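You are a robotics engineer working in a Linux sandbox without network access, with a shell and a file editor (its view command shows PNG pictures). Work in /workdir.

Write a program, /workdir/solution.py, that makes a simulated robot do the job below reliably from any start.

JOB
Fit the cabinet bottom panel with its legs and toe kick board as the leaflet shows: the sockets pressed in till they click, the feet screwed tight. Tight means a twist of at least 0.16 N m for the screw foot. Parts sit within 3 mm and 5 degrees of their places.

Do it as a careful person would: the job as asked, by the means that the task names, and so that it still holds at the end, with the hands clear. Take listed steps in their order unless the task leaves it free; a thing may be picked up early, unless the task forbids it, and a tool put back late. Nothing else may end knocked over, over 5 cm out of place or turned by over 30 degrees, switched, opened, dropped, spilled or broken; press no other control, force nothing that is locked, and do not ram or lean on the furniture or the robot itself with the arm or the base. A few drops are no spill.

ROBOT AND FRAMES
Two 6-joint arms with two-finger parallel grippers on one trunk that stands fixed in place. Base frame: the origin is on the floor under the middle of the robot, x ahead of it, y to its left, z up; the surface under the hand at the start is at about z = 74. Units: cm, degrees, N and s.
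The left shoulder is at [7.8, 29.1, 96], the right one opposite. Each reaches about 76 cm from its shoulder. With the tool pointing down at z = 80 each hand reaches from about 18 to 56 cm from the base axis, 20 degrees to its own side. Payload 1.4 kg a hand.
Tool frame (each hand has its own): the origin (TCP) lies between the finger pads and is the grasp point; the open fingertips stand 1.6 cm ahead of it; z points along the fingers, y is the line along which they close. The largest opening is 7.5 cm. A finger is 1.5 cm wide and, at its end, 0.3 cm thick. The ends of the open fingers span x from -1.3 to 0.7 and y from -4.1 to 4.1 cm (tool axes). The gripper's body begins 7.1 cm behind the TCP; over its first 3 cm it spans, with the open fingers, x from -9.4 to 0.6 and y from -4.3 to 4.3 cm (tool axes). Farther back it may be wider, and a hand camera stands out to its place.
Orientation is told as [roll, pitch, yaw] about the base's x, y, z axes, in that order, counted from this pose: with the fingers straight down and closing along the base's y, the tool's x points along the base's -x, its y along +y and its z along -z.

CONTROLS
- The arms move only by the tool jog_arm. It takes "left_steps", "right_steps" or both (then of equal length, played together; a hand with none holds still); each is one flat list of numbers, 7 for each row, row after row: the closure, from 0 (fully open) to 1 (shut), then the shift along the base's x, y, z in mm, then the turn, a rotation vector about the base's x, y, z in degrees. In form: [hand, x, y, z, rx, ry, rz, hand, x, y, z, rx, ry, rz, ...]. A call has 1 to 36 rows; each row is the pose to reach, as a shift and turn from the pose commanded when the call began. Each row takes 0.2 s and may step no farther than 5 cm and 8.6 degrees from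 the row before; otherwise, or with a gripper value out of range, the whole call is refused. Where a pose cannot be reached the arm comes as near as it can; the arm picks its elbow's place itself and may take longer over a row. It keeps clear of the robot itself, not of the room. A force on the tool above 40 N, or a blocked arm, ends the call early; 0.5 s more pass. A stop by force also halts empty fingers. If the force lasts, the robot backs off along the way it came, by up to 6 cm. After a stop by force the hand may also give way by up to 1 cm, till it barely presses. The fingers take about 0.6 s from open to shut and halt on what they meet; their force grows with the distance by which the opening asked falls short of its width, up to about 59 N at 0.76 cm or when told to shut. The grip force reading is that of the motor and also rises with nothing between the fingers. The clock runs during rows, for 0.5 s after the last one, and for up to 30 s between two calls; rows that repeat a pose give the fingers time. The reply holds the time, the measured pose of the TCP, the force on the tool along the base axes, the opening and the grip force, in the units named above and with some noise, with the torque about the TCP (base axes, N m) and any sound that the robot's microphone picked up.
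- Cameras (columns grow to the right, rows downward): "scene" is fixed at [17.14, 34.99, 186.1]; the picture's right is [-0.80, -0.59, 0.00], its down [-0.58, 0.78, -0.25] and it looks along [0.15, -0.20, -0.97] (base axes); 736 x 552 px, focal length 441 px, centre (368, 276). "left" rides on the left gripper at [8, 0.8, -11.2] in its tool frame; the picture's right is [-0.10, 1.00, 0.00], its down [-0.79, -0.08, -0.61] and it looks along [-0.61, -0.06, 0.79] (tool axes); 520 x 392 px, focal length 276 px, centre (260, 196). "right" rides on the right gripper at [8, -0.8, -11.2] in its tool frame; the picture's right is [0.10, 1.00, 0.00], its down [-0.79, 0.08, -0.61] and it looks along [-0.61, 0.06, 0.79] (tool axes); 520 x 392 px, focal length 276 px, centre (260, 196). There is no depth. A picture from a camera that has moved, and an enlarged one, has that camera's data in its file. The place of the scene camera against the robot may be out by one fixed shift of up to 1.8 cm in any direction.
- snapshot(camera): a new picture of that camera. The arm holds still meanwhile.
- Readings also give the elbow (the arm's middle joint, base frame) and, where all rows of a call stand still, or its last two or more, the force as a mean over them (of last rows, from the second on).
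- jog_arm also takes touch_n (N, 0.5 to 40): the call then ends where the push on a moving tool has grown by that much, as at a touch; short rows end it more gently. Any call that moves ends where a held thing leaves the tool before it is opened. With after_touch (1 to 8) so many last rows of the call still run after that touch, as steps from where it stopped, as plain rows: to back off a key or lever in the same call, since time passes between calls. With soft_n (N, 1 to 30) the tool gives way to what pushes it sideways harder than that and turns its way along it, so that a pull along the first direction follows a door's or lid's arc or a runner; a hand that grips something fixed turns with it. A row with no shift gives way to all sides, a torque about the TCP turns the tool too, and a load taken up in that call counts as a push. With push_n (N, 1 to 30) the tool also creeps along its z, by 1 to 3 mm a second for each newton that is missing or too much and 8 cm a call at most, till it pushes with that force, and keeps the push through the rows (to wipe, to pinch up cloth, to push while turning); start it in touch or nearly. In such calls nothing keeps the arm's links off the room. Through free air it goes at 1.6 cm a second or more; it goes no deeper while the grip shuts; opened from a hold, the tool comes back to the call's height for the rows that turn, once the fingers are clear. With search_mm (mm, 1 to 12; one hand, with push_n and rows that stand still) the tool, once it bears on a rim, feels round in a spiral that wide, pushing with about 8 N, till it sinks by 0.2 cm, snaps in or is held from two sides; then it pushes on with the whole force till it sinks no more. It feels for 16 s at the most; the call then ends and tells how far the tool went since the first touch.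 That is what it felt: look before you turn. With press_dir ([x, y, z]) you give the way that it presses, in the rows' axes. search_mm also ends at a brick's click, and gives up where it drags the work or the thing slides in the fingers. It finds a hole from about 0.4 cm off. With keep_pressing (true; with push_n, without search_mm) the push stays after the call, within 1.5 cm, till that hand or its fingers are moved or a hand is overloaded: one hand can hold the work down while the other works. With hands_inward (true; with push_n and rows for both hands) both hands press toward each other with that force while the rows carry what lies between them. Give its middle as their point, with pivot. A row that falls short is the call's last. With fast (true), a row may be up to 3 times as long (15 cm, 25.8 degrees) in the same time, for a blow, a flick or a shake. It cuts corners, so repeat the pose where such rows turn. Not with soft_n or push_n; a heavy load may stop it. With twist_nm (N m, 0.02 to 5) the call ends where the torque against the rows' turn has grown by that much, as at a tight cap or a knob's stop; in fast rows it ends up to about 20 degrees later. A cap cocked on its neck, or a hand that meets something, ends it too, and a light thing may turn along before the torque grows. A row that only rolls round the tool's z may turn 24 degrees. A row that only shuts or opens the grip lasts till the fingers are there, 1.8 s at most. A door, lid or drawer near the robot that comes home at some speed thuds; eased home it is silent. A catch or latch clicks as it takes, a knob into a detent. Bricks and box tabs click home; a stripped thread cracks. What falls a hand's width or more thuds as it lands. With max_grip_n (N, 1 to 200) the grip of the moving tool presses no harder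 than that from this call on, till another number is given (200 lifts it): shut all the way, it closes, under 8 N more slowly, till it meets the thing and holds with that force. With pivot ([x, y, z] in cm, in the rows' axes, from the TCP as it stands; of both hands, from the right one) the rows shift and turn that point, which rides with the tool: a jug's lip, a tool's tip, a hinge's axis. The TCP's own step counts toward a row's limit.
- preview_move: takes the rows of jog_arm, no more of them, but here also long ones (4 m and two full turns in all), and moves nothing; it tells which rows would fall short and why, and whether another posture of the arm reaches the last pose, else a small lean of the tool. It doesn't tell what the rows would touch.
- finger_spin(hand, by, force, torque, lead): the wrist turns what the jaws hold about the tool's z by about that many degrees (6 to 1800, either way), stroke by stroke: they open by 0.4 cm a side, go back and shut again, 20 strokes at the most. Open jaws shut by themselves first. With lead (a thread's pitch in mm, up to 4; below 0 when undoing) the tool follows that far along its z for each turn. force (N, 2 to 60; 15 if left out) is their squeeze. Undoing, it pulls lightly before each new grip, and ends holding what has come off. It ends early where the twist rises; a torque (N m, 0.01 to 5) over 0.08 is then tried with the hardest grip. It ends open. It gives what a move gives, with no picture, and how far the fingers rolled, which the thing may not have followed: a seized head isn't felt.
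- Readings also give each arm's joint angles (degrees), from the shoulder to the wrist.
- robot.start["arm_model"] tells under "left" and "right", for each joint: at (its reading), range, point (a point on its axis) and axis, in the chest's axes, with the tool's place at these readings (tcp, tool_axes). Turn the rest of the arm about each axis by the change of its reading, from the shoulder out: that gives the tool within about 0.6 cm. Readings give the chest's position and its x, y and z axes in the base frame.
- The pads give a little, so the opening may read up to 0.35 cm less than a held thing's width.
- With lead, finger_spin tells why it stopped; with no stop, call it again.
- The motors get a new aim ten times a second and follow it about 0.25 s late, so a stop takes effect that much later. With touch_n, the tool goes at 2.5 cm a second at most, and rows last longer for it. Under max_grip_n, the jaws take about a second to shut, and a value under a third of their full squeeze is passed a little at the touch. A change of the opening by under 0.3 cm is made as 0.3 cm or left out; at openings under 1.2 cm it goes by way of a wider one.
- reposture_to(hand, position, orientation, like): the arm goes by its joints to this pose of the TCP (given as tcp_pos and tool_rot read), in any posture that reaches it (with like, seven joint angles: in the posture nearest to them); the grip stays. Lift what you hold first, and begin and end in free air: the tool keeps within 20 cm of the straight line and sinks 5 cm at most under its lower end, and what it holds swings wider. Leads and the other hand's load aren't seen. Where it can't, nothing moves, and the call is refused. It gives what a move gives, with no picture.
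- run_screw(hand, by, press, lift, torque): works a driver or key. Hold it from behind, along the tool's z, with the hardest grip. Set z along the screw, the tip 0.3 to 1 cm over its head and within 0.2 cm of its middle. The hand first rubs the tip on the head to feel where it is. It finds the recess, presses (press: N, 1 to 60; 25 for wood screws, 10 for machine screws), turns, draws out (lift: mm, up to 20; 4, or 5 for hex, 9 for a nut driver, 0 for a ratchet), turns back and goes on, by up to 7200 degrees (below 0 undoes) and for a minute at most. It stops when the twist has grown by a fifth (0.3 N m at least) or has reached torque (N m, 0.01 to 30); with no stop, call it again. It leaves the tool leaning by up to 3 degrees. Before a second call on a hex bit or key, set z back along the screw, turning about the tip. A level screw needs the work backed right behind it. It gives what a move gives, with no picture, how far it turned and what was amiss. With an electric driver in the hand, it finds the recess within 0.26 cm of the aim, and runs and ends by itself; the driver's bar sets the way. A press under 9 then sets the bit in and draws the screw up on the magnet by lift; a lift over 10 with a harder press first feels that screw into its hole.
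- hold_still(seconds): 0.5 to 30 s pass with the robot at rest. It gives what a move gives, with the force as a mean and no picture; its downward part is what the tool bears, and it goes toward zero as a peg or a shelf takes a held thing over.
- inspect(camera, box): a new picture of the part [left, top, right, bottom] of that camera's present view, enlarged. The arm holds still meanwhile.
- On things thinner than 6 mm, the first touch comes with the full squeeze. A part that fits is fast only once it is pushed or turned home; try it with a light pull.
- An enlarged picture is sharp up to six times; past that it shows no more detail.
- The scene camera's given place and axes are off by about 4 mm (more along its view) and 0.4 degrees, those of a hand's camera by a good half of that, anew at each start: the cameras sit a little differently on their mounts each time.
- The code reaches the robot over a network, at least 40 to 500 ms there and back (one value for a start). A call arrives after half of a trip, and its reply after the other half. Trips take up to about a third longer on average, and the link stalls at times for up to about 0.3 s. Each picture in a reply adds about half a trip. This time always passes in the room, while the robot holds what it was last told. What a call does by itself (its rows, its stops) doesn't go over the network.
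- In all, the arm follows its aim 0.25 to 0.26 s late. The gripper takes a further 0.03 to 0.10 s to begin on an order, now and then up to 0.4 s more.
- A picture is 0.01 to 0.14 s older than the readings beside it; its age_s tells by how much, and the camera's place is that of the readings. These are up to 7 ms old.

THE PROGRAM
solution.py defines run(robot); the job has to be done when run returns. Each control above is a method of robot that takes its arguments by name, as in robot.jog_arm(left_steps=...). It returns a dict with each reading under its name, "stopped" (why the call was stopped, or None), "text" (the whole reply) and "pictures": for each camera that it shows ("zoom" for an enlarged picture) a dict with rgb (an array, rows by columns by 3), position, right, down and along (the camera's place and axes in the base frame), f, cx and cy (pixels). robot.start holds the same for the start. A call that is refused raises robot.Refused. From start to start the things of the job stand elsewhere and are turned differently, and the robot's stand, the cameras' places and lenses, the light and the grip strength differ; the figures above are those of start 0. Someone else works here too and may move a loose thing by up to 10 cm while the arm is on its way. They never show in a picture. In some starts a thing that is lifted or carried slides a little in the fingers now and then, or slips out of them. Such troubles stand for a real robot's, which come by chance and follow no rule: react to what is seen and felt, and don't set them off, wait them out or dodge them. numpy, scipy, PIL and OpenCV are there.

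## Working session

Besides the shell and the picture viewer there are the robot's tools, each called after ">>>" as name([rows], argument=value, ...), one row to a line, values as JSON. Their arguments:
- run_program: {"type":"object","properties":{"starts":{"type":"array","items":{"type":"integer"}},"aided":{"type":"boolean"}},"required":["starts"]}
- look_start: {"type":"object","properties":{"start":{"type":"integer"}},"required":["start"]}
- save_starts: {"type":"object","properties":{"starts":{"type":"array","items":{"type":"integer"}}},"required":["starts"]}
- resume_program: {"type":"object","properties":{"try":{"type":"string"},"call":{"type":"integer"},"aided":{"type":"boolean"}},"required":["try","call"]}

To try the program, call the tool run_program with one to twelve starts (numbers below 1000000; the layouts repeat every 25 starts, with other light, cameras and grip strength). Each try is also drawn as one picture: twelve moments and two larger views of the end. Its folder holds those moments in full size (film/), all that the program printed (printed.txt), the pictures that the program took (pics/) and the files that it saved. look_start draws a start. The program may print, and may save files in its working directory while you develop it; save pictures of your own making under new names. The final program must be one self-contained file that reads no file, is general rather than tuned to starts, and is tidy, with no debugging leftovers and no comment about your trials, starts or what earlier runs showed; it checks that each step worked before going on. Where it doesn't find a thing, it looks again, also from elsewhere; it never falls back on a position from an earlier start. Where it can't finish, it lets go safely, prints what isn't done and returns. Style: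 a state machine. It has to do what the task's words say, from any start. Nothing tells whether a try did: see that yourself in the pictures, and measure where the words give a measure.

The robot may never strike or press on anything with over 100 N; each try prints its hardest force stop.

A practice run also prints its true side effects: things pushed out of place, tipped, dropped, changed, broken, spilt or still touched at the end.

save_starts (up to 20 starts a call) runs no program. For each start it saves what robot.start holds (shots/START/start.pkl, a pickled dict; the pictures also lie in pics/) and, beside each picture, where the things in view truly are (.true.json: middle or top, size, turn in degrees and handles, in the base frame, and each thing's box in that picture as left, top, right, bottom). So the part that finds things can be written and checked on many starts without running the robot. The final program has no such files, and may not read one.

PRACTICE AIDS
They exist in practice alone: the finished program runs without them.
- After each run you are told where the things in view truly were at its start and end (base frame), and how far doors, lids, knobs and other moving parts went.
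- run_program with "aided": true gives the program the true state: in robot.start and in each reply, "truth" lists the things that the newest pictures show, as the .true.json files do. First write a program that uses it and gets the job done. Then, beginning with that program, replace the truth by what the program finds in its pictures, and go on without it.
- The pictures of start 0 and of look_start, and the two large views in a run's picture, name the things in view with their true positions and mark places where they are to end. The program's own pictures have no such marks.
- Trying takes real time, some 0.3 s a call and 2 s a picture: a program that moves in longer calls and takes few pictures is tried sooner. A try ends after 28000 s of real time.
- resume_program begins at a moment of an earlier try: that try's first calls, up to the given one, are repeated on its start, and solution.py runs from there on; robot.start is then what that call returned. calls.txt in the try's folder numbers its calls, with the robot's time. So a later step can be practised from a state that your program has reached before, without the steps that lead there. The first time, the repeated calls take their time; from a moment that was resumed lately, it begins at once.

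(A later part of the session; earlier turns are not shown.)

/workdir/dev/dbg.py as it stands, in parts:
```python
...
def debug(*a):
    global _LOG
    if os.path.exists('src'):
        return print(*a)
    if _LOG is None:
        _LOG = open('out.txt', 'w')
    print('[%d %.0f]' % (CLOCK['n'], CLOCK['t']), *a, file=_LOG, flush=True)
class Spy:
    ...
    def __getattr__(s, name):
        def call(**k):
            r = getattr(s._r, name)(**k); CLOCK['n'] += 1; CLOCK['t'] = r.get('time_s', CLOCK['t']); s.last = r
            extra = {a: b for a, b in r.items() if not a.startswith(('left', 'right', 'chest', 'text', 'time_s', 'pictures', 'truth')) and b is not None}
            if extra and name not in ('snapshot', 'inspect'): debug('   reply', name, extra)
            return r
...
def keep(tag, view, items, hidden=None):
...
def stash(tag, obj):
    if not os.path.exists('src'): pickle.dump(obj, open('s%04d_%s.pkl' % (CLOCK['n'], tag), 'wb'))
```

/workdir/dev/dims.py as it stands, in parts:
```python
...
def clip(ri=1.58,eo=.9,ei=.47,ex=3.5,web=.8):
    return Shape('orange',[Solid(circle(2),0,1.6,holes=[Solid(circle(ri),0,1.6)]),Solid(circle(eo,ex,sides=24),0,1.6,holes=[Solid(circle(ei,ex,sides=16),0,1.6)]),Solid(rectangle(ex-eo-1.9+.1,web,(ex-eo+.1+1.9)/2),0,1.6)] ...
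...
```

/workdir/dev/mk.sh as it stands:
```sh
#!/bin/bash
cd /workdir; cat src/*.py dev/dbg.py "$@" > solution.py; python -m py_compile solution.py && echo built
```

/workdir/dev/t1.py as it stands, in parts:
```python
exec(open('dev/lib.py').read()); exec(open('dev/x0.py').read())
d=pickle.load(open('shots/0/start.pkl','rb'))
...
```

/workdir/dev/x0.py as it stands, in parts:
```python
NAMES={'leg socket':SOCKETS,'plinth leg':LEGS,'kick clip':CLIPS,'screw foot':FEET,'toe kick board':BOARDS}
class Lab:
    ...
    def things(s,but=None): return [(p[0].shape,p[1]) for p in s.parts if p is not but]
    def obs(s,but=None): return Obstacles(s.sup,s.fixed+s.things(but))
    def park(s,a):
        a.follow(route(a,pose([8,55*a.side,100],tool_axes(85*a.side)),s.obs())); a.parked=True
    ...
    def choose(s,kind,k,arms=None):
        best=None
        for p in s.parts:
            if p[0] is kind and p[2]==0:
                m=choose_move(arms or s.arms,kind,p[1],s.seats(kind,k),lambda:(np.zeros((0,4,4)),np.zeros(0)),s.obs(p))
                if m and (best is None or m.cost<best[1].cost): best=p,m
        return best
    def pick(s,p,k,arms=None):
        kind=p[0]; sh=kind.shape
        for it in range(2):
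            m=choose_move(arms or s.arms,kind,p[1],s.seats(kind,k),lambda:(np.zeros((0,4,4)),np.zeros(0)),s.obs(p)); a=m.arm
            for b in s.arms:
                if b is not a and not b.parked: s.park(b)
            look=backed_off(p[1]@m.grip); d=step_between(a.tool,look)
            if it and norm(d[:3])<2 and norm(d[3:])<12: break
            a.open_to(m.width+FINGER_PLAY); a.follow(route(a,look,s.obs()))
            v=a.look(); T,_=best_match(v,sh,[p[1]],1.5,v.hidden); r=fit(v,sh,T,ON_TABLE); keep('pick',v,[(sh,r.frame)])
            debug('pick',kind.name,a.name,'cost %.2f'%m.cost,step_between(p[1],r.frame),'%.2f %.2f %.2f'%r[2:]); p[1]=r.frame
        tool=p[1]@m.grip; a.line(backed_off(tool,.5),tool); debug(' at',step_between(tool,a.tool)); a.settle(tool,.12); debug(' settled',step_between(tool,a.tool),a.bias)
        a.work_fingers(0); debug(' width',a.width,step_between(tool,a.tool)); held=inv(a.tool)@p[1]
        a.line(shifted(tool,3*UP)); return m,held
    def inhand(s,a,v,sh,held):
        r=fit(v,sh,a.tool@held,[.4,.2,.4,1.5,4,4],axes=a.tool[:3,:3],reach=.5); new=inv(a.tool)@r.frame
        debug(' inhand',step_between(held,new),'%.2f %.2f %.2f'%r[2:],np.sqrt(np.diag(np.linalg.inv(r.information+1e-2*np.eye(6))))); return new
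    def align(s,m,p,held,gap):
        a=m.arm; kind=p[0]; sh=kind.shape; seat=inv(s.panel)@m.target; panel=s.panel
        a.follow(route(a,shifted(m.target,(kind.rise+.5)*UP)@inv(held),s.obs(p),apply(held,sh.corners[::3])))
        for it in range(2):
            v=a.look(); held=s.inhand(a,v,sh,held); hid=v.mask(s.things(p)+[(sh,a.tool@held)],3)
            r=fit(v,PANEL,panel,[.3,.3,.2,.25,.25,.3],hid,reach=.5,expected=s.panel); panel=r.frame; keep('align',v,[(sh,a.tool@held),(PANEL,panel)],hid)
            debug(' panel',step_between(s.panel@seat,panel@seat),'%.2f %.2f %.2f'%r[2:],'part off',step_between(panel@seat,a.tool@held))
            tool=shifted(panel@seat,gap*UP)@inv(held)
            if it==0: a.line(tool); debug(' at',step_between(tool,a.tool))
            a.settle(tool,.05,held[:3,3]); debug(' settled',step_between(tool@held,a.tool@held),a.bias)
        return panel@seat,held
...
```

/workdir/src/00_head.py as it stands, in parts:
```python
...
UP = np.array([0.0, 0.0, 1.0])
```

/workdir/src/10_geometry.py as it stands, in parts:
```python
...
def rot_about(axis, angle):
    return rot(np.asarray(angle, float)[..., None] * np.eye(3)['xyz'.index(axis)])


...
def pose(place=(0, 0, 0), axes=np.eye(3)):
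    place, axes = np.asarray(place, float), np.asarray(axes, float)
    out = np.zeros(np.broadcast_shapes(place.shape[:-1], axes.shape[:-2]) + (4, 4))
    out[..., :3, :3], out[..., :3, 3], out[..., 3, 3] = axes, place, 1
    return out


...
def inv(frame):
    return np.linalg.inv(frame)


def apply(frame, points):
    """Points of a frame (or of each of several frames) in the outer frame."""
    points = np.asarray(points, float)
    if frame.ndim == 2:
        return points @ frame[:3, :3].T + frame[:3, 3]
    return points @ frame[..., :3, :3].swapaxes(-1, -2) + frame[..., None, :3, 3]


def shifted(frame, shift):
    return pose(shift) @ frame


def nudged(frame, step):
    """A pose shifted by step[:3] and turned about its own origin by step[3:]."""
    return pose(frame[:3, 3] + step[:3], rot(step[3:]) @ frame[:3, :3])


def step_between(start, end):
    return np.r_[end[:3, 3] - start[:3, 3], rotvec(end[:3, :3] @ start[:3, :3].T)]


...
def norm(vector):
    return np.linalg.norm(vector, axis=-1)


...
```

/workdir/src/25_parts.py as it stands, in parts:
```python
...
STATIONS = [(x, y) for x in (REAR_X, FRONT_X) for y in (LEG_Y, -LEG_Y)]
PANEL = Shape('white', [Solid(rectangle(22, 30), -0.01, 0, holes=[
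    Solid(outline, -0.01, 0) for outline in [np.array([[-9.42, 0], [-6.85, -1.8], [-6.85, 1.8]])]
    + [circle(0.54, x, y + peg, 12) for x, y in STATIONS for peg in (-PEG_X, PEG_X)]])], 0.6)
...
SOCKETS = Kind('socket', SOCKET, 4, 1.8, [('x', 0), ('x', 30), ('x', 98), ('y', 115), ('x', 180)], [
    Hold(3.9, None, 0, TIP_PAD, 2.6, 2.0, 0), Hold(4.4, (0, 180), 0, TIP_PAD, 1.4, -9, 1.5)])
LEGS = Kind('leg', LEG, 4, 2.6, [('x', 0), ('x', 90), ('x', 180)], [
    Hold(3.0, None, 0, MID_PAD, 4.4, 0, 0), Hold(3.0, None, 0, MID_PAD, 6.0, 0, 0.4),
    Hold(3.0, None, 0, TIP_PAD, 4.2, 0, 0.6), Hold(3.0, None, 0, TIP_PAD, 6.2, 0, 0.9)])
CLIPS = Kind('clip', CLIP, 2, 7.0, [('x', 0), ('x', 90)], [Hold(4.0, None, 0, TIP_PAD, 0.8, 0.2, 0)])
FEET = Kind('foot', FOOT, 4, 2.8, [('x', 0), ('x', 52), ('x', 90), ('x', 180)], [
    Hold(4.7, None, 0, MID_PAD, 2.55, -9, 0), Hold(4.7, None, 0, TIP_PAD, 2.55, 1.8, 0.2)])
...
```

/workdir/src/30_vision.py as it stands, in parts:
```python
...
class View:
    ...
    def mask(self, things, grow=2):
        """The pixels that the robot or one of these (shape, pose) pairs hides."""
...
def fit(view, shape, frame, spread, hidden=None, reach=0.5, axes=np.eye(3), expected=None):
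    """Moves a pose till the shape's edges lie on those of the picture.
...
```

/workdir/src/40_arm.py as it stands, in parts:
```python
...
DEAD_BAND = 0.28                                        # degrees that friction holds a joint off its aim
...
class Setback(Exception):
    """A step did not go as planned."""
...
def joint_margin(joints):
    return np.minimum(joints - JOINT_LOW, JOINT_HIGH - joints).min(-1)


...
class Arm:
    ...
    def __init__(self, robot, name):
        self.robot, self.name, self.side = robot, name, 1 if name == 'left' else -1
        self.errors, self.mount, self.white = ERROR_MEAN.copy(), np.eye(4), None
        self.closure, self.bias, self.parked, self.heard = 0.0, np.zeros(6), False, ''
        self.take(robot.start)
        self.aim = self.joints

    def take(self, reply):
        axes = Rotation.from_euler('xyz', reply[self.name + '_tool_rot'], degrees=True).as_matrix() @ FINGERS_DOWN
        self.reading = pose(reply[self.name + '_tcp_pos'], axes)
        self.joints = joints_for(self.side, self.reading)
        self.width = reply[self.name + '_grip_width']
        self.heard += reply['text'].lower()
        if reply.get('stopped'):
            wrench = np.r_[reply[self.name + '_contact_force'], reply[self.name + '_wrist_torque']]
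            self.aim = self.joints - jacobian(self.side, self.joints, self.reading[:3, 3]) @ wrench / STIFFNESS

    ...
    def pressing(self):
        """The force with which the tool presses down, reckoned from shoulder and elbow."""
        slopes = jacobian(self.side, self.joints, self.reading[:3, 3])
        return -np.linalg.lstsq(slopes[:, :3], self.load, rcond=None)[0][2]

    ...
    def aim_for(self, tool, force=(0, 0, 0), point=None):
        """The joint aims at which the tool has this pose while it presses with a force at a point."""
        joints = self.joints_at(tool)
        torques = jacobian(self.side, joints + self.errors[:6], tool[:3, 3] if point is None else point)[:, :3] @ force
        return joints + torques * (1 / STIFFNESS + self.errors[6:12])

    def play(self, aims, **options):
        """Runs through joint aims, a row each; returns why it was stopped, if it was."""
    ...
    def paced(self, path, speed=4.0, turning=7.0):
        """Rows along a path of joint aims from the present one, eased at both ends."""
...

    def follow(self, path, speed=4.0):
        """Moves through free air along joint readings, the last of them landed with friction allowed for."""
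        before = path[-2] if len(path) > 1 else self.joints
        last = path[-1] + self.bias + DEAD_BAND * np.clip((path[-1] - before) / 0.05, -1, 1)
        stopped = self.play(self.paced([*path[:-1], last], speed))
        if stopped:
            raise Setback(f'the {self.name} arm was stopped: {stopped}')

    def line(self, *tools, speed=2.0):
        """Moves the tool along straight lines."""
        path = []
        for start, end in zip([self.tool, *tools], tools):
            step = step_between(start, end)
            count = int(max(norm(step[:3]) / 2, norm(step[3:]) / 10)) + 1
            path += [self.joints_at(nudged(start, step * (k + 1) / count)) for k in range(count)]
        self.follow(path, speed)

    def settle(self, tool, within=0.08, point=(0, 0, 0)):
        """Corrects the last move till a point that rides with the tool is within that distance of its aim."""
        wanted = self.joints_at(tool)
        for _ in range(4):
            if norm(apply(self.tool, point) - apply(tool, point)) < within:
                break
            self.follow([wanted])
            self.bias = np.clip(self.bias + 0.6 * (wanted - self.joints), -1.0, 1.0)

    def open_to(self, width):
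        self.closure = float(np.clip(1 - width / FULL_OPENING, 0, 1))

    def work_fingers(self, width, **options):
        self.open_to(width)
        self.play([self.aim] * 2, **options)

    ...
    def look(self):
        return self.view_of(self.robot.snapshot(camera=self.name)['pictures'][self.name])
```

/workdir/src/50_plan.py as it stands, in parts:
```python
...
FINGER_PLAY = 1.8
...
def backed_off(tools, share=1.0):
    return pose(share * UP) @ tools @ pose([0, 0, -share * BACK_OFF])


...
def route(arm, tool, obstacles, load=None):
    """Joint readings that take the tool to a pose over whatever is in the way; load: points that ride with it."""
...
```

```bash
cd /workdir; python - <<'E'
import re
s=open('src/40_arm.py').read()
old=s[s.index("    def follow(self, path"):s.index("    def line(self")]
new='''    def follow(self, path, speed=4.0):
        """Moves through free air along joint readings, the last of them landed with friction allowed for."""
        before = path[max(len(path) - 3, 0)] if len(path) > 1 else self.joints
        last = path[-1] + np.clip(path[-1] - before, -0.6 * DEAD_BAND, 0.6 * DEAD_BAND)
        stopped = self.play(self.paced([*path[:-1], last], speed))
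        if stopped:
            raise Setback(f'the {self.name} arm was stopped: {stopped}')

'''
s=s.replace(old,new)
old=s[s.index("    def settle(self"):s.index("    def open_to(")]
s=s.replace(old,'')
s=s.replace("self.closure, self.bias, self.parked, self.heard = 0.0, np.zeros(6), False, ''","self.closure, self.parked, self.heard = 0.0, False, ''")
s=s.replace("self.heard += reply['text'].lower()","self.heard += str(reply.get('heard') or '')")
open('src/40_arm.py','w').write(s)
s=open('dev/dbg.py').read()
s=s.replace("if not a.startswith(('left', 'right', 'chest', 'text', 'time_s', 'pictures', 'truth'))","if not a.startswith(('left', 'right', 'chest', 'text', 'time_s', 'pictures', 'truth', 'both'))")
s=s.replace("('left', 'right', 'chest'","('left', 'right', 'chest'")
s=s.replace("if extra and name","extra = {a: b for a, b in extra.items() if 'joints allow' not in a}\n            if extra and name")
open('dev/dbg.py','w').write(s)
s=open('dev/x0.py').read()
s=s.replace("; a.settle(tool,.12); debug(' settled',step_between(tool,a.tool),a.bias)","")
s=s[:s.index("    def align(")]
s+='''    def align(s,m,p,held,gap,under=None):
        a=m.arm; kind=p[0]; sh=kind.shape; seat=inv(s.panel)@m.target; panel=s.panel
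        a.follow(route(a,shifted(m.target,(kind.rise+.5)*UP)@inv(held),s.obs(p),apply(held,sh.corners[::3])))
        for it in range(2):
            v=a.look(); held=s.inhand(a,v,sh,held); hid=v.mask(s.things(p)+[(sh,a.tool@held)],3)
            r=fit(v,PANEL,panel,[.3,.3,.2,.25,.25,.3],hid,reach=.5,expected=s.panel); panel=r.frame; items=[(sh,a.tool@held),(PANEL,panel)]
            debug(' panel',step_between(s.panel@seat,panel@seat),'%.2f %.2f %.2f'%r[2:],'part off',step_between(panel@seat,a.tool@held))
            if under is not None:
                U=panel@inv(s.panel)@under[1]; u=fit(v,under[0].shape,U,[.2,.2,.03,.3,.3,2],v.mask([(sh,a.tool@held)],3),reach=.4); items.append((under[0].shape,u.frame))
                debug(' under',step_between(U,u.frame),'%.2f %.2f %.2f'%u[2:])
            keep('align',v,items,hid)
            tool=shifted(panel@seat,gap*UP)@inv(held)
            if it==0: a.line(tool); debug(' at',step_between(tool,a.tool))
        return panel@seat,held
    def rows(s,a,seat,held,steps,forces,tag,**o):
        a.heard=''; st=a.play([a.aim_for(nudged(seat,np.array(d,float))@inv(held),-F*UP,seat[:3,3]+d[2]*UP) for d,F in zip(steps,forces)],**o)
        d=step_between(seat,a.tool@held); debug('  ',tag,'->',d,'F %.1f'%a.pressing(),s.r.last[a.name+'_contact_force'],a.width,st or ''); return d
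    def seek(s,a,seat,held,z0,off,rmax=.5,force=3,wob=1,yaw=2,n=24):
        k=np.arange(n); sh=(k+1)/n; ang=np.radians(67*k); r=rmax*np.sqrt(sh)
        st=np.c_[off[0]+r*np.cos(ang),off[1]+r*np.sin(ang),z0+0*k,wob*np.cos(.6*ang),wob*np.sin(.6*ang),yaw*np.sin(1.3*ang)]
        return s.rows(a,seat,held,[*st,*[[*off,z0,0,0,0]]*2],[*(force*sh),force,force],'seek %s r%.1f F%.0f w%.1f'%(off,rmax,force,wob))
    def push(s,a,seat,held,height,force,rows=4,tag='',off=(0,0)):
        tool=shifted(seat,[*off,height])@inv(held); aim=a.aim_for(tool,-force*UP,seat[:3,3]+height*UP); a.heard=''
        a.play(list(np.linspace(a.aim,aim,rows+1)[1:])); d=step_between(seat,a.tool@held)
        debug('  push',tag,'%.2f'%height,force,'->',d,'F %.1f'%a.pressing(),s.r.last[a.name+'_contact_force'],a.width); return d
    def builtin(s,a,seat,held,F,mm=5):
        r=s.r.jog_arm(**{a.name+'_steps':[a.closure,0,0,0,0,0,0]*2},push_n=F,search_mm=mm,press_dir=[0,0,-1]); a.take(r)
        wrench=np.r_[r[a.name+'_contact_force'],r[a.name+'_wrist_torque']]
        debug('  builtin ->',step_between(seat,a.tool@held),wrench,r['text'][:400].replace('\\n',' | '))
    def release(s,a,m,seat,held,height=0):
        s.push(a,seat,held,height,0,tag='unload'); a.work_fingers(m.width+FINGER_PLAY); a.line(backed_off(a.tool))
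def truths(s,kind):
    s.cam.look()
    debug('truth',[(t['centre'],t['yaw'],t['tilt']) for t in s.r.last['truth'] if NAMES.get(t['name']) is kind])
'''
open('dev/x0.py','w').write(s)
E
cat > dev/x1.py <<'E'
OFFS=[(0,0),(.2,0),(0,-.2),(-.2,.15),(.15,.25)]
def run(robot):
    s=Lab(robot,('left',)); A=s.arms[:1]; k=2
    p,m=s.choose(SOCKETS,k,A); m,held=s.pick(p,k,A); a=m.arm
    seat,held=s.align(m,p,held,1.35)
    for off in OFFS+[(0,0)]*3:
        d=s.seek(a,seat,held,.9,off); d=s.push(a,seat,held,.8,11,off=d[:2])
        if a.heard or (off==(0,0) and d[2]<.65 and s.__dict__.get('again')): break
        s.again=1; s.push(a,seat,held,2.0,0,tag='out')
    for F in (18,25,30):
        if a.heard: break
        d=s.push(a,seat,held,d[2],F,off=d[:2])
    s.release(a,m,seat,held,0); p[1]=seat; p[2]=-1; truths(s,SOCKETS); sock=p
    if not OKAY(s,SOCKETS,seat): return
    p,m=s.choose(LEGS,k,s.arms[:1]) or (None,None)
    if p is None: return debug('no leg')
    m,held=s.pick(p,k,A); seat,held=s.align(m,p,held,3.1,sock)
    for off in OFFS+[(0,0)]*3:
        d=s.seek(a,seat,held,2.6,off); d=s.push(a,seat,held,d[2]-.5,3,off=d[:2])
        if off==(0,0) and d[2]<2 and s.again==2: break
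        s.again=2; s.push(a,seat,held,3.3,0,tag='out',rows=6)
    for F in (3,6,10): d=s.push(a,seat,held,max(d[2]-.5,0),F,off=d[:2])
    s.release(a,m,seat,held,d[2]); p[1]=seat; p[2]=-1; truths(s,LEGS)
    stash('lab',[s.panel,[(b.errors,b.mount,b.white,b.aim,b.closure) for b in s.arms],[(q[0].name,q[1],q[2]) for q in s.parts]])
def OKAY(s,kind,seat):
    return any(norm(np.array(t['centre'])-apply(seat,kind.shape.middle))<.8 for t in s.r.last['truth'] if NAMES.get(t['name']) is kind)
E
cat tmp/lst.txt | head -60; dev/mk.sh dev/x0.py dev/x1.py
```

```text
== start 0 cam [ 17.14  34.99 186.1 ] [ 0.1462 -0.1975 -0.9693] 441.2 L [29.75, 15.19, 102.66] R [26.44, -45.75, 101.55] [0.01, -0.01, 95.99] 275.8
    cabinet bottom panel [39.9, 10.0, 74.9] [30.0, 22.2, 1.8] -90.0 0 {}
    kick clip [25.0, 14.8, 74.8] [4.0, 6.4, 1.6] 0.0 0 {}
    kick clip [29.9, 39.4, 74.8] [4.0, 6.4, 1.6] 22.0 0 {}
    leg socket [39.5, 54.9, 75.8] [5.6, 4.4, 3.6] -149.0 0 {}
    leg socket [50.0, 32.7, 76.6] [5.6, 4.4, 3.6] -90.0 0 {}
    leg socket [60.1, 50.1, 75.8] [5.6, 4.4, 3.6] -74.0 0 {}
    leg socket [60.9, 40.9, 75.8] [5.6, 4.4, 3.6] 59.0 0 {}
    plinth leg [44.9, -40.9, 77.8] [3.0, 3.0, 7.6] -90.0 0 {}
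    plinth leg [49.2, -25.9, 77.8] [3.0, 3.0, 7.6] 164.0 0 {}
    plinth leg [58.3, -17.6, 77.8] [3.0, 3.0, 7.6] -141.0 0 {}
    plinth leg [61.2, -25.3, 75.5] [3.0, 3.0, 7.6] -103.0 90 {}
    screw foot [22.8, -8.8, 75.6] [4.8, 4.8, 3.3] 156.0 52 {}
    screw foot [23.4, -17.0, 75.6] [4.8, 4.8, 3.3] 172.0 0 {}
    screw foot [36.1, -20.2, 75.8] [4.8, 4.8, 3.3] -90.0 0 {}
    screw foot [57.4, 13.9, 75.6] [4.8, 4.8, 3.3] 21.0 0 {}
    toe kick board [41.9, -31.5, 79.4] [30.0, 3.3, 9.6] 2.0 0 {}
== start 1 cam [ -5.62 -10.13 215.37] [ 0.3182  0.0534 -0.9465] 758.3 L [28.14, 43.19, 95.72] R [33.83, -20.18, 95.9] [0.01, -0.01, 96.0] 275.8
    kick clip [36.6, 26.0, 74.8] [4.0, 6.4, 1.6] 129.0 0 {}
    kick clip [56.1, 44.5, 74.8] [4.0, 6.4, 1.6] -174.0 0 {}
    leg holder [45.0, -21.2, 74.9] [15.0, 29.0, 1.8] -90.0 0 {}
    leg socket [32.4, 34.4, 75.8] [5.6, 4.4, 3.6] -25.0 0 {}
    leg socket [43.1, 43.7, 75.8] [5.6, 4.4, 3.6] -96.0 0 {}
    leg socket [53.6, 26.0, 76.6] [5.6, 4.4, 3.6] -91.0 0 {}
    leg socket [64.7, 37.1, 75.8] [5.6, 4.4, 3.6] 55.0 0 {}
    plinth leg [28.5, -19.3, 77.8] [3.0, 3.0, 7.6] -179.0 0 {}
    plinth leg [64.3, -1.4, 77.8] [3.0, 3.0, 7.6] 92.0 0 {}
    plinth leg [66.7, -11.4, 77.8] [3.0, 3.0, 7.6] -33.0 0 {}
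    plinth leg [68.7, -26.5, 77.8] [3.0, 3.0, 7.6] 138.0 0 {}
    screw foot [28.7, -4.3, 75.6] [4.8, 4.8, 3.3] 25.0 0 {}
    screw foot [28.7, 3.1, 75.6] [4.8, 4.8, 3.3] -178.0 0 {}
    screw foot [41.1, -25.2, 75.8] [4.8, 4.8, 3.3] -90.0 0 {}
    screw foot [41.1, -17.2, 75.8] [4.8, 4.8, 3.3] -90.0 0 {}
    toe kick board [48.0, -37.5, 79.4] [30.0, 3.3, 9.6] -15.0 0 {}
== start 2 cam [ 25.92  34.44 179.46] [ 0.2269 -0.3196 -0.92  ] 567.2 L [26.99, 44.86, 95.82] R [35.02, -18.15, 95.87] [0.02, 0.01, 95.99] 275.8
    kick clip [38.0, 40.4, 74.8] [4.0, 6.4, 1.6] 179.0 0 {}
    kick clip [40.4, 53.8, 74.8] [4.0, 6.4, 1.6] -107.0 0 {}
    leg holder [48.9, -17.7, 74.9] [15.0, 29.0, 1.8] -94.0 0 {}
    leg socket [36.7, 31.2, 75.8] [5.6, 4.4, 3.6] 84.0 0 {}
    leg socket [52.3, 39.3, 76.6] [5.6, 4.4, 3.6] -86.0 0 {}
    leg socket [52.8, 30.7, 76.6] [5.6, 4.4, 3.6] -86.0 0 {}
    leg socket [59.3, 50.1, 75.8] [5.6, 4.4, 3.6] -12.0 0 {}
    plinth leg [66.1, 8.5, 77.8] [3.0, 3.0, 7.6] -127.0 0 {}
    plinth leg [67.1, -2.1, 77.8] [3.0, 3.0, 7.6] -43.0 0 {}
    plinth leg [68.2, -18.0, 77.8] [3.0, 3.0, 7.6] 53.0 0 {}
    plinth leg [70.0, -25.9, 75.5] [3.0, 3.0, 7.6] -95.0 90 {}
    screw foot [33.1, -4.7, 75.6] [4.8, 4.8, 3.3] -110.0 0 {}
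    screw foot [33.4, -13.3, 75.7] [4.8, 4.8, 3.3] -114.0 6 {}
    screw foot [37.0, -21.0, 75.8] [4.8, 4.8, 3.3] -94.0 0 {}
    screw foot [44.8, -21.5, 75.8] [4.8, 4.8, 3.3] -94.0 0 {}
    toe kick board [55.5, -30.6, 79.4] [30.0, 3.3, 9.6] 2.0 0 {}
== start 3 cam [ 23.42  -4.92 187.87] [ 0.2044  0.0077 -0.9789] 546.3 L [28.57, 42.8, 98.34] R [36.29, -27.42, 95.87] [-0.01, 0.01, 96.01] 275.8
    kick clip [34.3, 26.5, 74.8] [4.0, 6.4, 1.6] 15.0 0 {}
    kick clip [36.5, 40.2, 74.8] [4.0, 6.4, 1.6] -39.0 0 {}
    leg holder [45.0, -21.2, 74.9] [15.0, 29.0, 1.8] -90.0 0 {}
    leg socket [45.5, 47.9, 75.8] [5.6, 4.4, 3.6] 100.0 0 {}
    leg socket [47.1, 36.1, 76.6] [5.6, 4.4, 3.6] -88.0 0 {}
    leg socket [57.9, 45.3, 75.8] [5.6, 4.4, 3.6] -100.0 0 {}
    leg socket [65.7, 39.0, 75.8] [5.6, 4.4, 3.6] -70.0 0 {}
    plinth leg [27.2, -19.5, 77.8] [3.0, 3.0, 7.6] 73.0 0 {}
built
```

```bash
cd /workdir; cat > dev/x1.py <<'E'
OFFS=[(0,0),(.2,0),(0,-.2),(-.2,.2)]
def trials(s,a,seat,held,z0,out,ok,F):
    for i,off in enumerate(OFFS+[(0,0)]*3):
        d=s.seek(a,seat,held,z0,off); d=s.push(a,seat,held,max(d[2]-.3,z0-1),F,off=d[:2])
        if a.heard or (i>=len(OFFS) and d[2]<ok): break
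        s.push(a,seat,held,out,0,tag='out',rows=6)
    return d
def run(robot):
    s=Lab(robot); k=3
    p,m=s.choose(SOCKETS,k); m,held=s.pick(p,k); a=m.arm
    seat,held=s.align(m,p,held,1.35)
    d=trials(s,a,seat,held,.9,2.0,.65,11)
    for F in (18,25,30):
        if a.heard: break
        d=s.push(a,seat,held,d[2],F,off=d[:2])
    s.release(a,m,seat,held,0); p[1]=s.panel@pose([*STATIONS[k],-1],rot_about('z',90)); p[2]=-1; s.park(a); truths(s,SOCKETS); sock=p
    if not OKAY(s,SOCKETS,seat): return
    p,m=s.choose(LEGS,k)
    m,held=s.pick(p,k); a=m.arm; seat,held=s.align(m,p,held,3.1,sock)
    d=trials(s,a,seat,held,2.6-1,3.3-1,1.0,3)
    for F in (3,6,10): d=s.push(a,seat,held,max(d[2]-.5,0),F,off=d[:2])
    s.release(a,m,seat,held,d[2]); p[1]=s.panel@pose([*STATIONS[k],1]); p[2]=-1; s.park(a); truths(s,LEGS); leg=p
    if not OKAY(s,LEGS,seat): return
    p,m=s.choose(CLIPS,k)
    m,held=s.pick(p,k); a=m.arm; seat,held=s.align(m,p,held,6.5,leg)
    d=trials(s,a,seat,held,6.0,6.8,5.5,3)
    for h in (4,2,0,0): d=s.push(a,seat,held,h,2,off=d[:2],rows=5)
    s.release(a,m,seat,held,d[2]); p[1]=seat; p[2]=-1; s.park(a); truths(s,CLIPS)
    stash('lab',[s.panel,[(b.errors,b.mount,b.white,b.aim,b.closure) for b in s.arms],[(q[0].name,q[1],q[2]) for q in s.parts]])
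    p,m=s.choose(FEET,k)
    m,held=s.pick(p,k); a=m.arm; seat,held=s.align(m,p,held,2.35,leg)
    d=trials(s,a,seat,held,1.85,2.6,1.6,3)
    for F in (5,8): d=s.push(a,seat,held,d[2],F,off=d[:2])
    for i in range(4):
        d=s.rows(a,seat,held,[[*d[:3],0,0,-25*i-5*(j+1)] for j in range(5)],[4]*5,'turn'); debug('   tq',s.r.last[a.name+'_wrist_torque'],a.joints,a.aim-a.joints)
        if joint_margin(a.joints)<15: break
    a.work_fingers(m.width+FINGER_PLAY); a.line(backed_off(a.tool)); truths(s,FEET)
def OKAY(s,kind,seat):
    return any(norm(np.array(t['centre'])-apply(seat,kind.shape.middle))<.8 for t in s.r.last['truth'] if NAMES.get(t['name']) is kind)
E
sed -i 's/s.align(m,p,held,3.1,sock)/s.align(m,p,held,2.1,sock)/' dev/x1.py
dev/mk.sh dev/x0.py dev/x1.py
```

```text
built
```

>>> run_program(starts=[0,1,3], aided=true)

```text
start 0: the program ran to its end; ended at 179 s after 72 calls; force stops 0; side effects: none; picture: runs/014_start0/film.png
truly, at the start (base frame, cm): plinth leg middle [61.2, -25.3, 75.5], turned -103.0 degrees; plinth leg middle [44.9, -40.9, 77.8], turned -90.0 degrees; plinth leg middle [49.2, -25.9, 77.8], turned 164.0 degrees; plinth leg middle [58.3, -17.6, 77.8], turned -141.0 degrees; kick clip middle [25.0, 14.8, 74.8], turned 0.0 degrees; kick clip middle [29.9, 39.4, 74.8], turned 22.0 degrees; toe kick board middle [41.9, -31.5, 79.4], turned 2.0 degrees; leg socket middle [60.9, 40.9, 75.8], turned 59.0 degrees; screw foot middle [22.8, -8.8, 75.6], turned 156.0 degrees; leg socket middle [39.5, 54.9, 75.8], turned -149.0 degrees; screw foot middle [23.4, -17.0, 75.6], turned 172.0 degrees; leg socket middle [60.1, 50.1, 75.8], turned -74.0 degrees; screw foot middle [57.4, 13.9, 75.6], turned 21.0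 degrees; leg socket middle [50.0, 32.7, 76.6], turned -90.0 degrees; screw foot middle [36.1, -20.2, 75.8], turned -90.0 degrees; cabinet bottom panel middle [39.9, 10.0, 74.9], turned -90.0 degrees
truly, at the end (base frame, cm): plinth leg middle [61.2, -25.3, 75.5], turned -103.0 degrees; plinth leg middle [44.9, -40.9, 77.8], turned -90.0 degrees; plinth leg middle [49.2, -25.9, 77.8], turned 164.0 degrees; plinth leg middle [58.3, -17.6, 77.8], turned -141.0 degrees; kick clip middle [25.0, 14.8, 74.8], turned 0.0 degrees; kick clip middle [29.9, 39.4, 74.8], turned 22.0 degrees; toe kick board middle [41.9, -31.5, 79.4], turned 2.0 degrees; leg socket middle [60.9, 40.9, 75.8], turned 59.0 degrees; screw foot middle [22.8, -8.8, 75.6], turned 156.0 degrees; leg socket middle [35.4, -0.3, 77.6], turned 90.0 degrees; screw foot middle [23.4, -17.0, 75.6], turned 172.0 degrees; leg socket middle [60.1, 50.1, 75.8], turned -74.0 degrees; screw foot middle [57.4, 13.9, 75.6], turned 21.0 degrees; leg socket middle [50.0, 32.7, 76.6], turned -90.0 degrees; screw foot middle [36.1, -20.2, 75.8], turned -90.0 degrees

start 1: the program ran to its end; ended at 139 s after 62 calls; force stops 0; side effects: none; picture: runs/014_start1/film.png
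truly, at the start (base frame, cm): plinth leg middle [28.5, -19.3, 77.8], turned -179.0 degrees; plinth leg middle [66.7, -11.4, 77.8], turned -33.0 degrees; plinth leg middle [68.7, -26.5, 77.8], turned 138.0 degrees; plinth leg middle [64.3, -1.4, 77.8], turned 92.0 degrees; kick clip middle [36.6, 26.0, 74.8], turned 129.0 degrees; kick clip middle [56.1, 44.5, 74.8], turned -174.0 degrees; toe kick board middle [48.0, -37.5, 79.4], turned -15.0 degrees; leg socket middle [64.7, 37.1, 75.8], turned 55.0 degrees; screw foot middle [28.7, -4.3, 75.6], turned 25.0 degrees; leg socket middle [32.4, 34.4, 75.8], turned -25.0 degrees; screw foot middle [28.7, 3.1, 75.6], turned -178.0 degrees; leg socket middle [43.1, 43.7, 75.8], turned -96.0 degrees; screw foot middle [41.1, -17.2, 75.8], turned -90.0 degrees; leg socket middle [53.6, 26.0, 76.6], turned -91.0 degrees; screw foot middle [41.1, -25.2, 75.8], turned -90.0 degrees; leg holder middle [45.0, -21.2, 74.9], turned -90.0 degrees
truly, at the end (base frame, cm): plinth leg middle [28.5, -19.3, 77.8], turned -179.0 degrees; plinth leg middle [66.7, -11.4, 77.8], turned -33.0 degrees; plinth leg middle [68.7, -26.5, 77.8], turned 138.0 degrees; plinth leg middle [64.3, -1.4, 77.8], turned 92.0 degrees; kick clip middle [36.6, 26.0, 74.8], turned 129.0 degrees; kick clip middle [56.1, 44.5, 74.8], turned -174.0 degrees; toe kick board middle [48.0, -37.5, 79.4], turned -15.0 degrees; leg socket middle [64.7, 37.1, 75.8], turned 55.0 degrees; screw foot middle [28.7, -4.3, 75.6], turned 25.0 degrees; leg socket middle [32.4, 34.4, 75.8], turned -25.0 degrees; screw foot middle [28.7, 3.1, 75.6], turned -178.0 degrees; leg socket middle [39.9, -5.3, 76.6], turned -91.0 degrees; screw foot middle [41.1, -17.2, 75.8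], turned -90.0 degrees; leg socket middle [53.6, 26.0, 76.6], turned -91.0 degrees; screw foot middle [41.1, -25.2, 75.8], turned -90.0 degrees

start 3: the program ran to its end; ended at 183 s after 71 calls; force stops 0; side effects: none; picture: runs/014_start3/film.png
truly, at the start (base frame, cm): plinth leg middle [61.3, -6.7, 77.8], turned -5.0 degrees; plinth leg middle [27.2, -19.5, 77.8], turned 73.0 degrees; plinth leg middle [48.1, -32.6, 75.9], turned 42.0 degrees; plinth leg middle [62.2, -33.4, 75.5], turned 38.0 degrees; kick clip middle [36.5, 40.2, 74.8], turned -39.0 degrees; kick clip middle [34.3, 26.5, 74.8], turned 15.0 degrees; toe kick board middle [45.6, -47.2, 78.8], turned -14.0 degrees; leg socket middle [47.1, 36.1, 76.6], turned -88.0 degrees; screw foot middle [29.5, -5.7, 75.6], turned -96.0 degrees; leg socket middle [57.9, 45.3, 75.8], turned -100.0 degrees; screw foot middle [31.1, -33.1, 75.6], turned -154.0 degrees; leg socket middle [45.5, 47.9, 75.8], turned 100.0 degrees; screw foot middle [41.1, -17.2, 75.8], turned -90.0 degrees; leg socket middle [65.7, 39.0, 75.8], turned -70.0 degrees; screw foot middle [41.1, -25.2, 75.8], turned -90.0 degrees; leg holder middle [45.0, -21.2, 74.9], turned -90.0 degrees
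truly, at the end (base frame, cm): plinth leg middle [61.3, -6.7, 77.8], turned -5.0 degrees; plinth leg middle [27.2, -19.5, 77.8], turned 73.0 degrees; plinth leg middle [48.1, -32.6, 75.9], turned 42.0 degrees; plinth leg middle [62.2, -33.4, 75.5], turned 38.0 degrees; kick clip middle [36.5, 40.2, 74.8], turned -39.0 degrees; kick clip middle [34.3, 26.5, 74.8], turned 15.0 degrees; toe kick board middle [45.6, -47.2, 78.8], turned -14.0 degrees; leg socket middle [47.1, 36.1, 76.6], turned -88.0 degrees; screw foot middle [29.5, -5.7, 75.6], turned -96.0 degrees; leg socket middle [57.9, 45.3, 75.8], turned -100.0 degrees; screw foot middle [31.1, -33.1, 75.6], turned -154.0 degrees; leg socket middle [39.6, -5.4, 77.4], turned 91.0 degrees; screw foot middle [41.1, -17.2, 75.8], turned -90.0 degrees; leg socket middle [65.7, 39.0, 75.8], turned -70.0 degrees; screw foot middle [41.1, -25.2, 75.8], turned -90.0 degrees
```

```bash
cd /workdir; for s in 0 1 3; do echo == $s; grep -v ' cal ' runs/014_start$s/out.txt | grep -v '^ \[' | cut -c1-170; done
```

```text
== 0
[5 4] panel [39.78  8.87 75.8 ] -0.18543141939082058 [-0.17  0.2   0.83]
[17 27] errors [-0.62 -0.48  1.16 -0.06 -3.02 -1.94  0.07  0.06  0.04  0.37  0.51  0.6   1.07 -0.49  0.13  0.18 -0.39 -0.04 -0.01  0.    0.02 -0.39 -0.06  0.02] [ 0.24 -0
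[30 54] errors [ 0.23 -0.89  0.19 -0.24  1.4   2.29  0.07  0.08  0.07  0.51  0.78  0.6  -0.21 -1.09  0.03 -0.05 -0.02 -0.01 -0.    0.01  0.    0.16  0.09  0.01] [-0.11  0
[33 72] pick socket left cost 0.22 [ 0.27  0.24  0.1   0.71  0.1  -0.1 ] 0.99 1.00 0.93
[35 76] pick socket left cost 0.23 [-0.01  0.06  0.02  0.3  -0.    0.54] 0.94 1.00 0.93
[36 79]  at [-0.02 -0.17  0.09 -0.16 -0.35 -0.11]
[37 81]  width 3.8 [ 0.03 -0.14  0.12  0.21 -0.15  0.18]
[40 87]  inhand [-0.08 -0.03 -0.1  -0.16 -0.59 -0.07] 0.94 0.69 0.89 [0.01 0.02 0.02 0.31 0.26 0.31]
[40 87]  panel [ 0.01 -0.09  0.13 -0.53  0.09  0.17] 0.97 0.23 0.57 part off [-0.18  0.15  2.28  0.39  0.12  0.36]
[41 89]  at [-0.04  0.01 -0.02 -0.02  0.24 -0.16]
[42 89]  inhand [-0.07 -0.01 -0.03  0.02  0.05 -0.02] 0.86 0.69 0.87 [0.01 0.02 0.02 0.3  0.26 0.32]
[42 89]  panel [ 0.06 -0.04  0.16 -0.54  0.18  0.14] 0.96 0.23 0.58 part off [-0.14 -0.1   1.34  0.05  0.16 -0.11]
[43 96]    seek (0, 0) r0.5 F3 w1.0 -> [-0.22 -0.21  0.84 -0.92  0.2  -0.26] F 3.4 [-0.7, 0.9, 1.9] 3.8 
[44 98]   push  0.54 11 -> [-0.17 -0.14  0.47 -0.22 -0.02 -0.16] F 10.6 [-2.9, 3.1, 9.4] 3.8
[45 100]   push out 2.00 0 -> [-0.35  0.15  0.81  0.62  0.8  -0.6 ] F -4.4 [-0.9, 0.5, -2.0] 3.8
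[46 106]    seek (0.2, 0) r0.5 F3 w1.0 -> [-0.4   0.06  0.76 -0.23  1.15 -0.41] F 2.6 [-1.3, 0.9, 0.9] 3.8 
[47 108]   push  0.46 11 -> [-0.42 -0.01  0.46 -0.28  0.52 -0.72] F 9.2 [1.2, -1.2, 11.0] 3.8
[48 110]   push out 2.00 0 -> [-0.33  0.03  1.38  0.21  0.62 -0.74] F -1.6 [-0.7, 0.1, -1.0] 3.8
[49 116]    seek (0, -0.2) r0.5 F3 w1.0 -> [-0.09 -0.28  0.96 -0.45  0.17 -0.29] F 3.0 [-0.9, 1.6, 3.3] 3.8 
[50 118]   push  0.66 11 -> [-0.11 -0.36  1.02 -0.51  0.11 -0.04] F 12.2 [1.2, 0.1, 13.0] 3.8
[51 120]   push out 2.00 0 -> [-0.22  0.26  1.61  0.47  0.72  0.03] F -0.8 [-2.3, 2.1, -1.1] 3.8
[52 126]    seek (-0.2, 0.2) r0.5 F3 w1.0 -> [-0.56  0.13  0.75 -0.34  0.53 -0.7 ] F 2.4 [-1.1, 0.9, 2.8] 3.8 
[53 128]   push  0.45 11 -> [-0.57 -0.02  0.48 -0.12  0.01 -0.93] F 9.6 [1.6, -1.2, 12.8] 3.8
[54 130]   push out 2.00 0 -> [-0.21  0.1   1.61  0.27 -0.05 -0.49] F -0.0 [3.1, -2.9, -0.6] 3.8
[55 136]    seek (0, 0) r0.5 F3 w1.0 -> [-0.19  0.03  0.99 -0.76  0.35 -0.22] F 4.3 [-0.6, 1.0, 3.1] 3.8 
[56 138]   push  0.69 11 -> [-0.18 -0.01  0.99 -0.34  0.02  0.06] F 11.9 [-2.8, 1.9, 10.6] 3.8
[57 140]   push out 2.00 0 -> [ 0.02 -0.03  1.87  0.3   0.5   0.2 ] F -1.5 [-2.6, 1.9, 0.2] 3.8
[58 146]    seek (0, 0) r0.5 F3 w1.0 -> [-0.09  0.02  0.98 -0.28  0.32 -0.03] F 3.0 [-1.4, 0.7, 3.0] 3.8 
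[59 147]   push  0.68 11 -> [-0.08 -0.04  1.01 -0.2   0.08 -0.06] F 11.4 [0.8, 0.4, 12.6] 3.8
[60 149]   push out 2.00 0 -> [-0.16  0.2   1.47  0.64  0.58 -0.05] F -2.0 [-3.3, 3.6, -0.5] 3.8
[61 156]    seek (0, 0) r0.5 F3 w1.0 -> [-0.08 -0.08  0.99 -0.37 -0.22  0.07] F 3.8 [-0.2, 1.7, 2.9] 3.8 
[62 157]   push  0.69 11 -> [-0.08 -0.18  0.99 -0.26 -0.11 -0.02] F 11.7 [0.3, 1.6, 13.1] 3.8
[63 159]   push out 2.00 0 -> [-0.19  0.13  1.61  0.52  0.52  0.17] F -1.2 [2.1, -0.3, -1.2] 3.8
[64 161]   push  0.99 18 -> [-0.74  0.61  1.06  1.43  1.17  0.05] F 19.1 [-1.6, 1.7, 19.3] 3.8
[65 163]   push  1.06 25 -> [-0.85  0.91  0.91  0.7   0.4   0.13] F 23.4 [1.6, -3.3, 25.6] 3.8
[66 164]   push  0.91 30 -> [-0.98  1.01  0.54  0.71  0.26  0.11] F 27.0 [0.4, -1.9, 28.6] 3.8
[67 166]   push unload 0.00 0 -> [ 0.1   0.14  1.08 -0.45 -0.46  0.14] F 5.5 [-5.2, 3.2, 0.5] 3.8
[72 178] truth [([60.9, 40.9, 75.8], 59.0, 0), ([35.4, -0.3, 77.6], 90.0, 0), ([60.1, 50.1, 75.8], -74.0, 0), ([50.0, 32.7, 76.6], -90.0, 0)]
== 1
[5 4] panel [43.85  5.54 75.8 ] 0.11274244987461841 [-0.2  -0.06  0.55]
[17 24] errors [ 0.6  -1.06  0.32  2.49  2.33  0.26  0.07  0.07  0.06  0.57  0.58  0.6   0.24  0.37 -0.31  0.05 -0.12 -0.07  0.01 -0.02  0.01 -0.06  0.06  0.05] [ 0.03  0
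[30 49] errors [-0.76  0.15 -0.31 -1.79 -2.51 -1.79  0.07  0.07  0.06  0.42  0.66  0.6  -0.41 -0.39 -0.35 -0.55 -0.93 -0.12  0.02  0.01 -0.    0.13  0.11 -0.07] [ 0.2   0
[33 64] pick socket left cost 0.22 [-0.05  0.34  0.06  0.62  0.03  0.44] 0.97 1.00 0.93
[35 70] pick socket left cost 0.23 [ 0.14 -0.11  0.03 -0.05 -0.14  0.1 ] 0.97 1.00 0.90
[36 73]  at [ 0.02 -0.06  0.07  0.24 -0.26 -0.11]
[37 74]  width 3.8 [-0.01 -0.09 -0.03  0.04 -0.05 -0.17]
[40 79]  inhand [-0.   -0.15 -0.04  0.51  0.03  0.3 ] 0.99 0.71 0.92 [0.02 0.01 0.02 0.3  0.3  0.42]
[40 79]  panel [ 0.03 -0.03  0.02  0.06  0.05  0.08] 0.93 0.52 0.81 part off [-0.17 -0.31  2.41 -0.55 -0.13 -0.55]
[41 81]  at [-0.03  0.05  0.07 -0.12  0.13 -0.03]
[42 81]  inhand [-0.02  0.06  0.03 -0.06  0.08 -0.08] 0.81 0.68 0.76 [0.02 0.01 0.02 0.29 0.27 0.44]
[42 81]  panel [ 0.07  0.03 -0.    0.07  0.03  0.16] 0.91 0.46 0.81 part off [-0.07  0.05  1.41 -0.11  0.24 -0.02]
[43 87]    seek (0, 0) r0.5 F3 w1.0 -> [-0.02 -0.09  0.72 -0.86  0.14 -0.16] F 3.3 [-0.8, 1.7, 1.8] 3.8 
[44 89]   push  0.42 11 -> [-0.01 -0.3   0.48 -0.55  0.06 -0.33] F 10.4 [1.0, -0.9, 11.1] 3.8
[45 91]   push out 2.00 0 -> [-0.08 -0.07  1.36 -0.02  0.25 -0.3 ] F -1.2 [-0.5, 1.9, -1.0] 3.8
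[46 96]    seek (0.2, 0) r0.5 F3 w1.0 -> [ 0.21 -0.16  0.91 -0.57  0.1   0.08] F 2.6 [-1.0, 1.1, 3.9] 3.8 
[47 98]   push  0.61 11 -> [ 0.24 -0.38  1.03 -0.63  0.04  0.06] F 11.3 [2.9, -2.1, 11.8] 3.8
[48 100]   push out 2.00 0 -> [-0.09  0.18  1.52  0.38  0.41  0.29] F -0.9 [5.8, -6.3, -1.3] 3.8
[49 106]    seek (0, -0.2) r0.5 F3 w1.0 -> [-0.22 -0.12  0.67 -0.14  0.49 -0.4 ] F 2.5 [-1.0, 1.7, 2.6] 3.8 
[50 108]   push  0.37 11 -> [-0.09 -0.15  0.41 -0.24  0.12 -0.49] F 9.9 [-4.3, 3.7, 9.5] 3.8
[51 110]   push out 2.00 0 -> [-0.11  0.07  1.48  0.29  0.44 -0.33] F -1.1 [5.9, -7.3, -1.9] 3.8
[52 116]    seek (-0.2, 0.2) r0.5 F3 w1.0 -> [-0.25  0.06  0.74 -0.64  0.19 -0.32] F 2.5 [-0.8, 1.0, 1.2] 3.8 
[53 117]   push  0.44 11 -> [-0.18 -0.07  0.47 -0.56  0.06 -0.66] F 10.7 [0.5, -1.4, 10.8] 3.8
[54 119]   push out 2.00 0 -> [-0.24  0.16  0.58  0.36  0.55 -0.63] F -2.6 [4.6, -6.0, -6.0] 3.8
[55 125]    seek (0, 0) r0.5 F3 w1.0 -> [-0.25  0.1   0.69 -0.46  0.33 -0.59] F 4.0 [-0.7, 1.9, 2.5] 3.8 
[56 127]   push  0.39 11 -> [-0.24 -0.13  0.44 -0.26  0.23 -0.79] F 9.3 [2.4, -3.0, 12.2] 3.8
[57 128]    reply jog_arm {'heard': 'snap'}
[57 128]   push  0.44 18 -> [-0.3  -0.26  0.05 -0.28  0.28 -0.83] F 15.9 [1.3, 0.8, 16.7] 3.8
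[58 130]   push unload 0.00 0 -> [-0.19  0.17 -0.04  0.27  0.43 -0.66] F 0.0 [-6.4, 7.1, -0.9] 3.8
[62 138] truth [([64.7, 37.1, 75.8], 55.0, 0), ([32.4, 34.4, 75.8], -25.0, 0), ([39.9, -5.3, 76.6], -91.0, 1), ([53.6, 26.0, 76.6], -91.0, 0)]
== 3
[5 4] panel [43.58  5.38 75.8 ] -0.16945967401212722 [-0.17 -0.09  0.94]
[17 28] errors [ 0.41 -0.95  0.1   0.53  0.34  5.94  0.07  0.09  0.06  0.44  0.55  0.6  -0.14  1.43 -0.56  0.33 -0.53 -0.   -0.02 -0.04  0.01 -0.12 -0.05  0.05] [-0.07 -0
[30 56] errors [ 0.13 -0.29 -0.74  4.26  1.4  -1.02  0.07  0.07  0.05  0.37  0.57  0.6   0.52  0.43 -0.74 -0.19 -0.44  0.06  0.03  0.01  0.01  0.05  0.08 -0.04] [ 0.03  0
[33 76] pick socket left cost 0.22 [ 0.26 -0.15  0.12  0.12  0.17 -0.6 ] 1.00 1.00 0.93
[35 81] pick socket left cost 0.23 [-0.02  0.24 -0.    0.51 -0.1  -0.03] 0.99 1.00 0.91
[36 84]  at [ 0.23  0.07  0.1   0.2  -0.7   0.21]
[37 86]  width 3.81 [ 0.12  0.01  0.01  0.07 -0.3   0.21]
[40 92]  inhand [ 0.05 -0.13 -0.08 -0.   -0.23 -0.26] 1.00 0.71 0.88 [0.02 0.01 0.02 0.31 0.28 0.38]
[40 92]  panel [-0.02  0.    0.    0.17  0.09  0.07] 0.94 0.48 0.82 part off [-0.25  0.03  2.24 -0.08  0.15  0.18]
[41 94]  at [-0.04  0.   -0.03  0.01  0.16 -0.2 ]
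[42 94]  inhand [ 0.02  0.09 -0.02  0.06  0.38  0.23] 0.81 0.71 0.77 [0.02 0.01 0.02 0.29 0.28 0.39]
[42 94]  panel [0.04 0.04 0.02 0.16 0.09 0.1 ] 0.90 0.44 0.82 part off [-0.17  0.05  1.32 -0.07  0.54 -0.47]
[43 101]    seek (0, 0) r0.5 F3 w1.0 -> [-0.06 -0.16  0.75 -0.65  0.18 -0.2 ] F 2.6 [-1.8, 2.3, 1.6] 3.81 
[44 103]   push  0.45 11 -> [-0.04 -0.27  0.71 -0.44 -0.16 -0.3 ] F 11.7 [2.6, -2.5, 11.1] 3.81
[45 105]   push out 2.00 0 -> [-0.08  0.07  0.53  0.39  0.44 -0.27] F -3.6 [-0.2, 0.1, -4.7] 3.81
[46 111]    seek (0.2, 0) r0.5 F3 w1.0 -> [-0.13 -0.06  0.77 -0.54  0.74 -0.35] F 3.0 [-1.3, 3.1, 2.5] 3.81 
[47 113]   push  0.47 11 -> [-0.17 -0.2   0.64 -0.45 -0.05 -0.62] F 11.5 [-0.2, 0.1, 10.6] 3.81
[48 115]   push out 2.00 0 -> [-0.15  0.03  0.49  0.48  0.56 -0.34] F -4.1 [0.1, -1.4, -4.2] 3.81
[49 121]    seek (0, -0.2) r0.5 F3 w1.0 -> [-0.2  -0.07  0.75 -0.37  0.31 -0.34] F 4.0 [-1.4, 2.1, 1.6] 3.81 
[50 123]   push  0.45 11 -> [-0.2  -0.17  0.65 -0.34 -0.14 -0.6 ] F 11.5 [-0.9, 3.2, 10.5] 3.81
[51 125]   push out 2.00 0 -> [-0.04  0.11  1.22  0.27  0.29 -0.19] F -1.4 [-2.8, 2.9, 0.2] 3.81
[52 131]    seek (-0.2, 0.2) r0.5 F3 w1.0 -> [-0.3  -0.02  0.74 -0.65  0.06 -0.52] F 2.7 [-3.8, 5.1, 0.9] 3.79 
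[53 133]   push  0.44 11 -> [-0.29 -0.15  0.7  -0.38  0.05 -0.71] F 11.0 [-1.8, 2.1, 11.4] 3.81
[54 135]   push out 2.00 0 -> [-0.15  0.09  1.63  0.15  0.37 -0.32] F -0.0 [-4.5, 5.5, -0.7] 3.79
[55 142]    seek (0, 0) r0.5 F3 w1.0 -> [ 0.06 -0.2   1.05 -0.8  -0.31  0.14] F 3.9 [-0.1, 0.3, 3.4] 3.79 
[56 143]   push  0.75 11 -> [ 0.09 -0.32  1.2  -0.27 -0.14  0.07] F 11.3 [-2.4, 2.7, 12.0] 3.79
[57 146]   push out 2.00 0 -> [-0.19  0.21  1.41  0.54  0.54  0.19] F -1.1 [0.6, -1.2, -1.6] 3.79
[58 152]    seek (0, 0) r0.5 F3 w1.0 -> [ 0.09 -0.12  1.01 -0.59 -0.26  0.09] F 3.5 [-1.8, 2.5, 2.5] 3.79 
[59 154]   push  0.71 11 -> [ 0.12 -0.23  1.19 -0.5   0.02  0.12] F 11.5 [-0.4, -0.6, 14.0] 3.79
[60 156]   push out 2.00 0 -> [-0.09  0.4   1.5   0.73  0.79  0.34] F -1.4 [4.4, -5.6, -1.2] 3.79
[61 162]    seek (0, 0) r0.5 F3 w1.0 -> [ 0.06 -0.17  1.   -0.58 -0.25  0.09] F 3.3 [-1.5, 1.7, 3.3] 3.79 
[62 164]   push  0.70 11 -> [ 0.05 -0.33  1.2  -0.38 -0.16 -0.05] F 11.7 [-2.9, 3.9, 13.1] 3.79
[63 166]   push out 2.00 0 -> [-0.3   0.35  1.11  0.71  0.88  0.24] F -1.6 [1.5, -1.2, -1.3] 3.79
[64 168]   push  1.20 18 -> [-0.41  0.03  1.37  0.11  0.73  0.07] F 19.9 [-1.5, 4.2, 19.8] 3.79
[65 169]   push  1.37 25 -> [-0.49 -0.03  1.45 -0.59  0.28  0.27] F 25.2 [-2.8, 2.8, 23.8] 3.79
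[66 171]   push  1.45 30 -> [-0.71  0.15  0.98 -0.05  0.84  0.26] F 28.4 [-1.7, 3.9, 27.7] 3.79
[67 173]   push unload 0.00 0 -> [0.01 0.23 0.94 0.17 0.27 0.08] F 1.5 [-7.7, 7.2, 2.8] 3.79
[71 182] truth [([47.1, 36.1, 76.6], -88.0, 0), ([57.9, 45.3, 75.8], -100.0, 0), ([39.6, -5.4, 77.4], 91.0, 22), ([65.7, 39.0, 75.8], -70.0, 0)]
```

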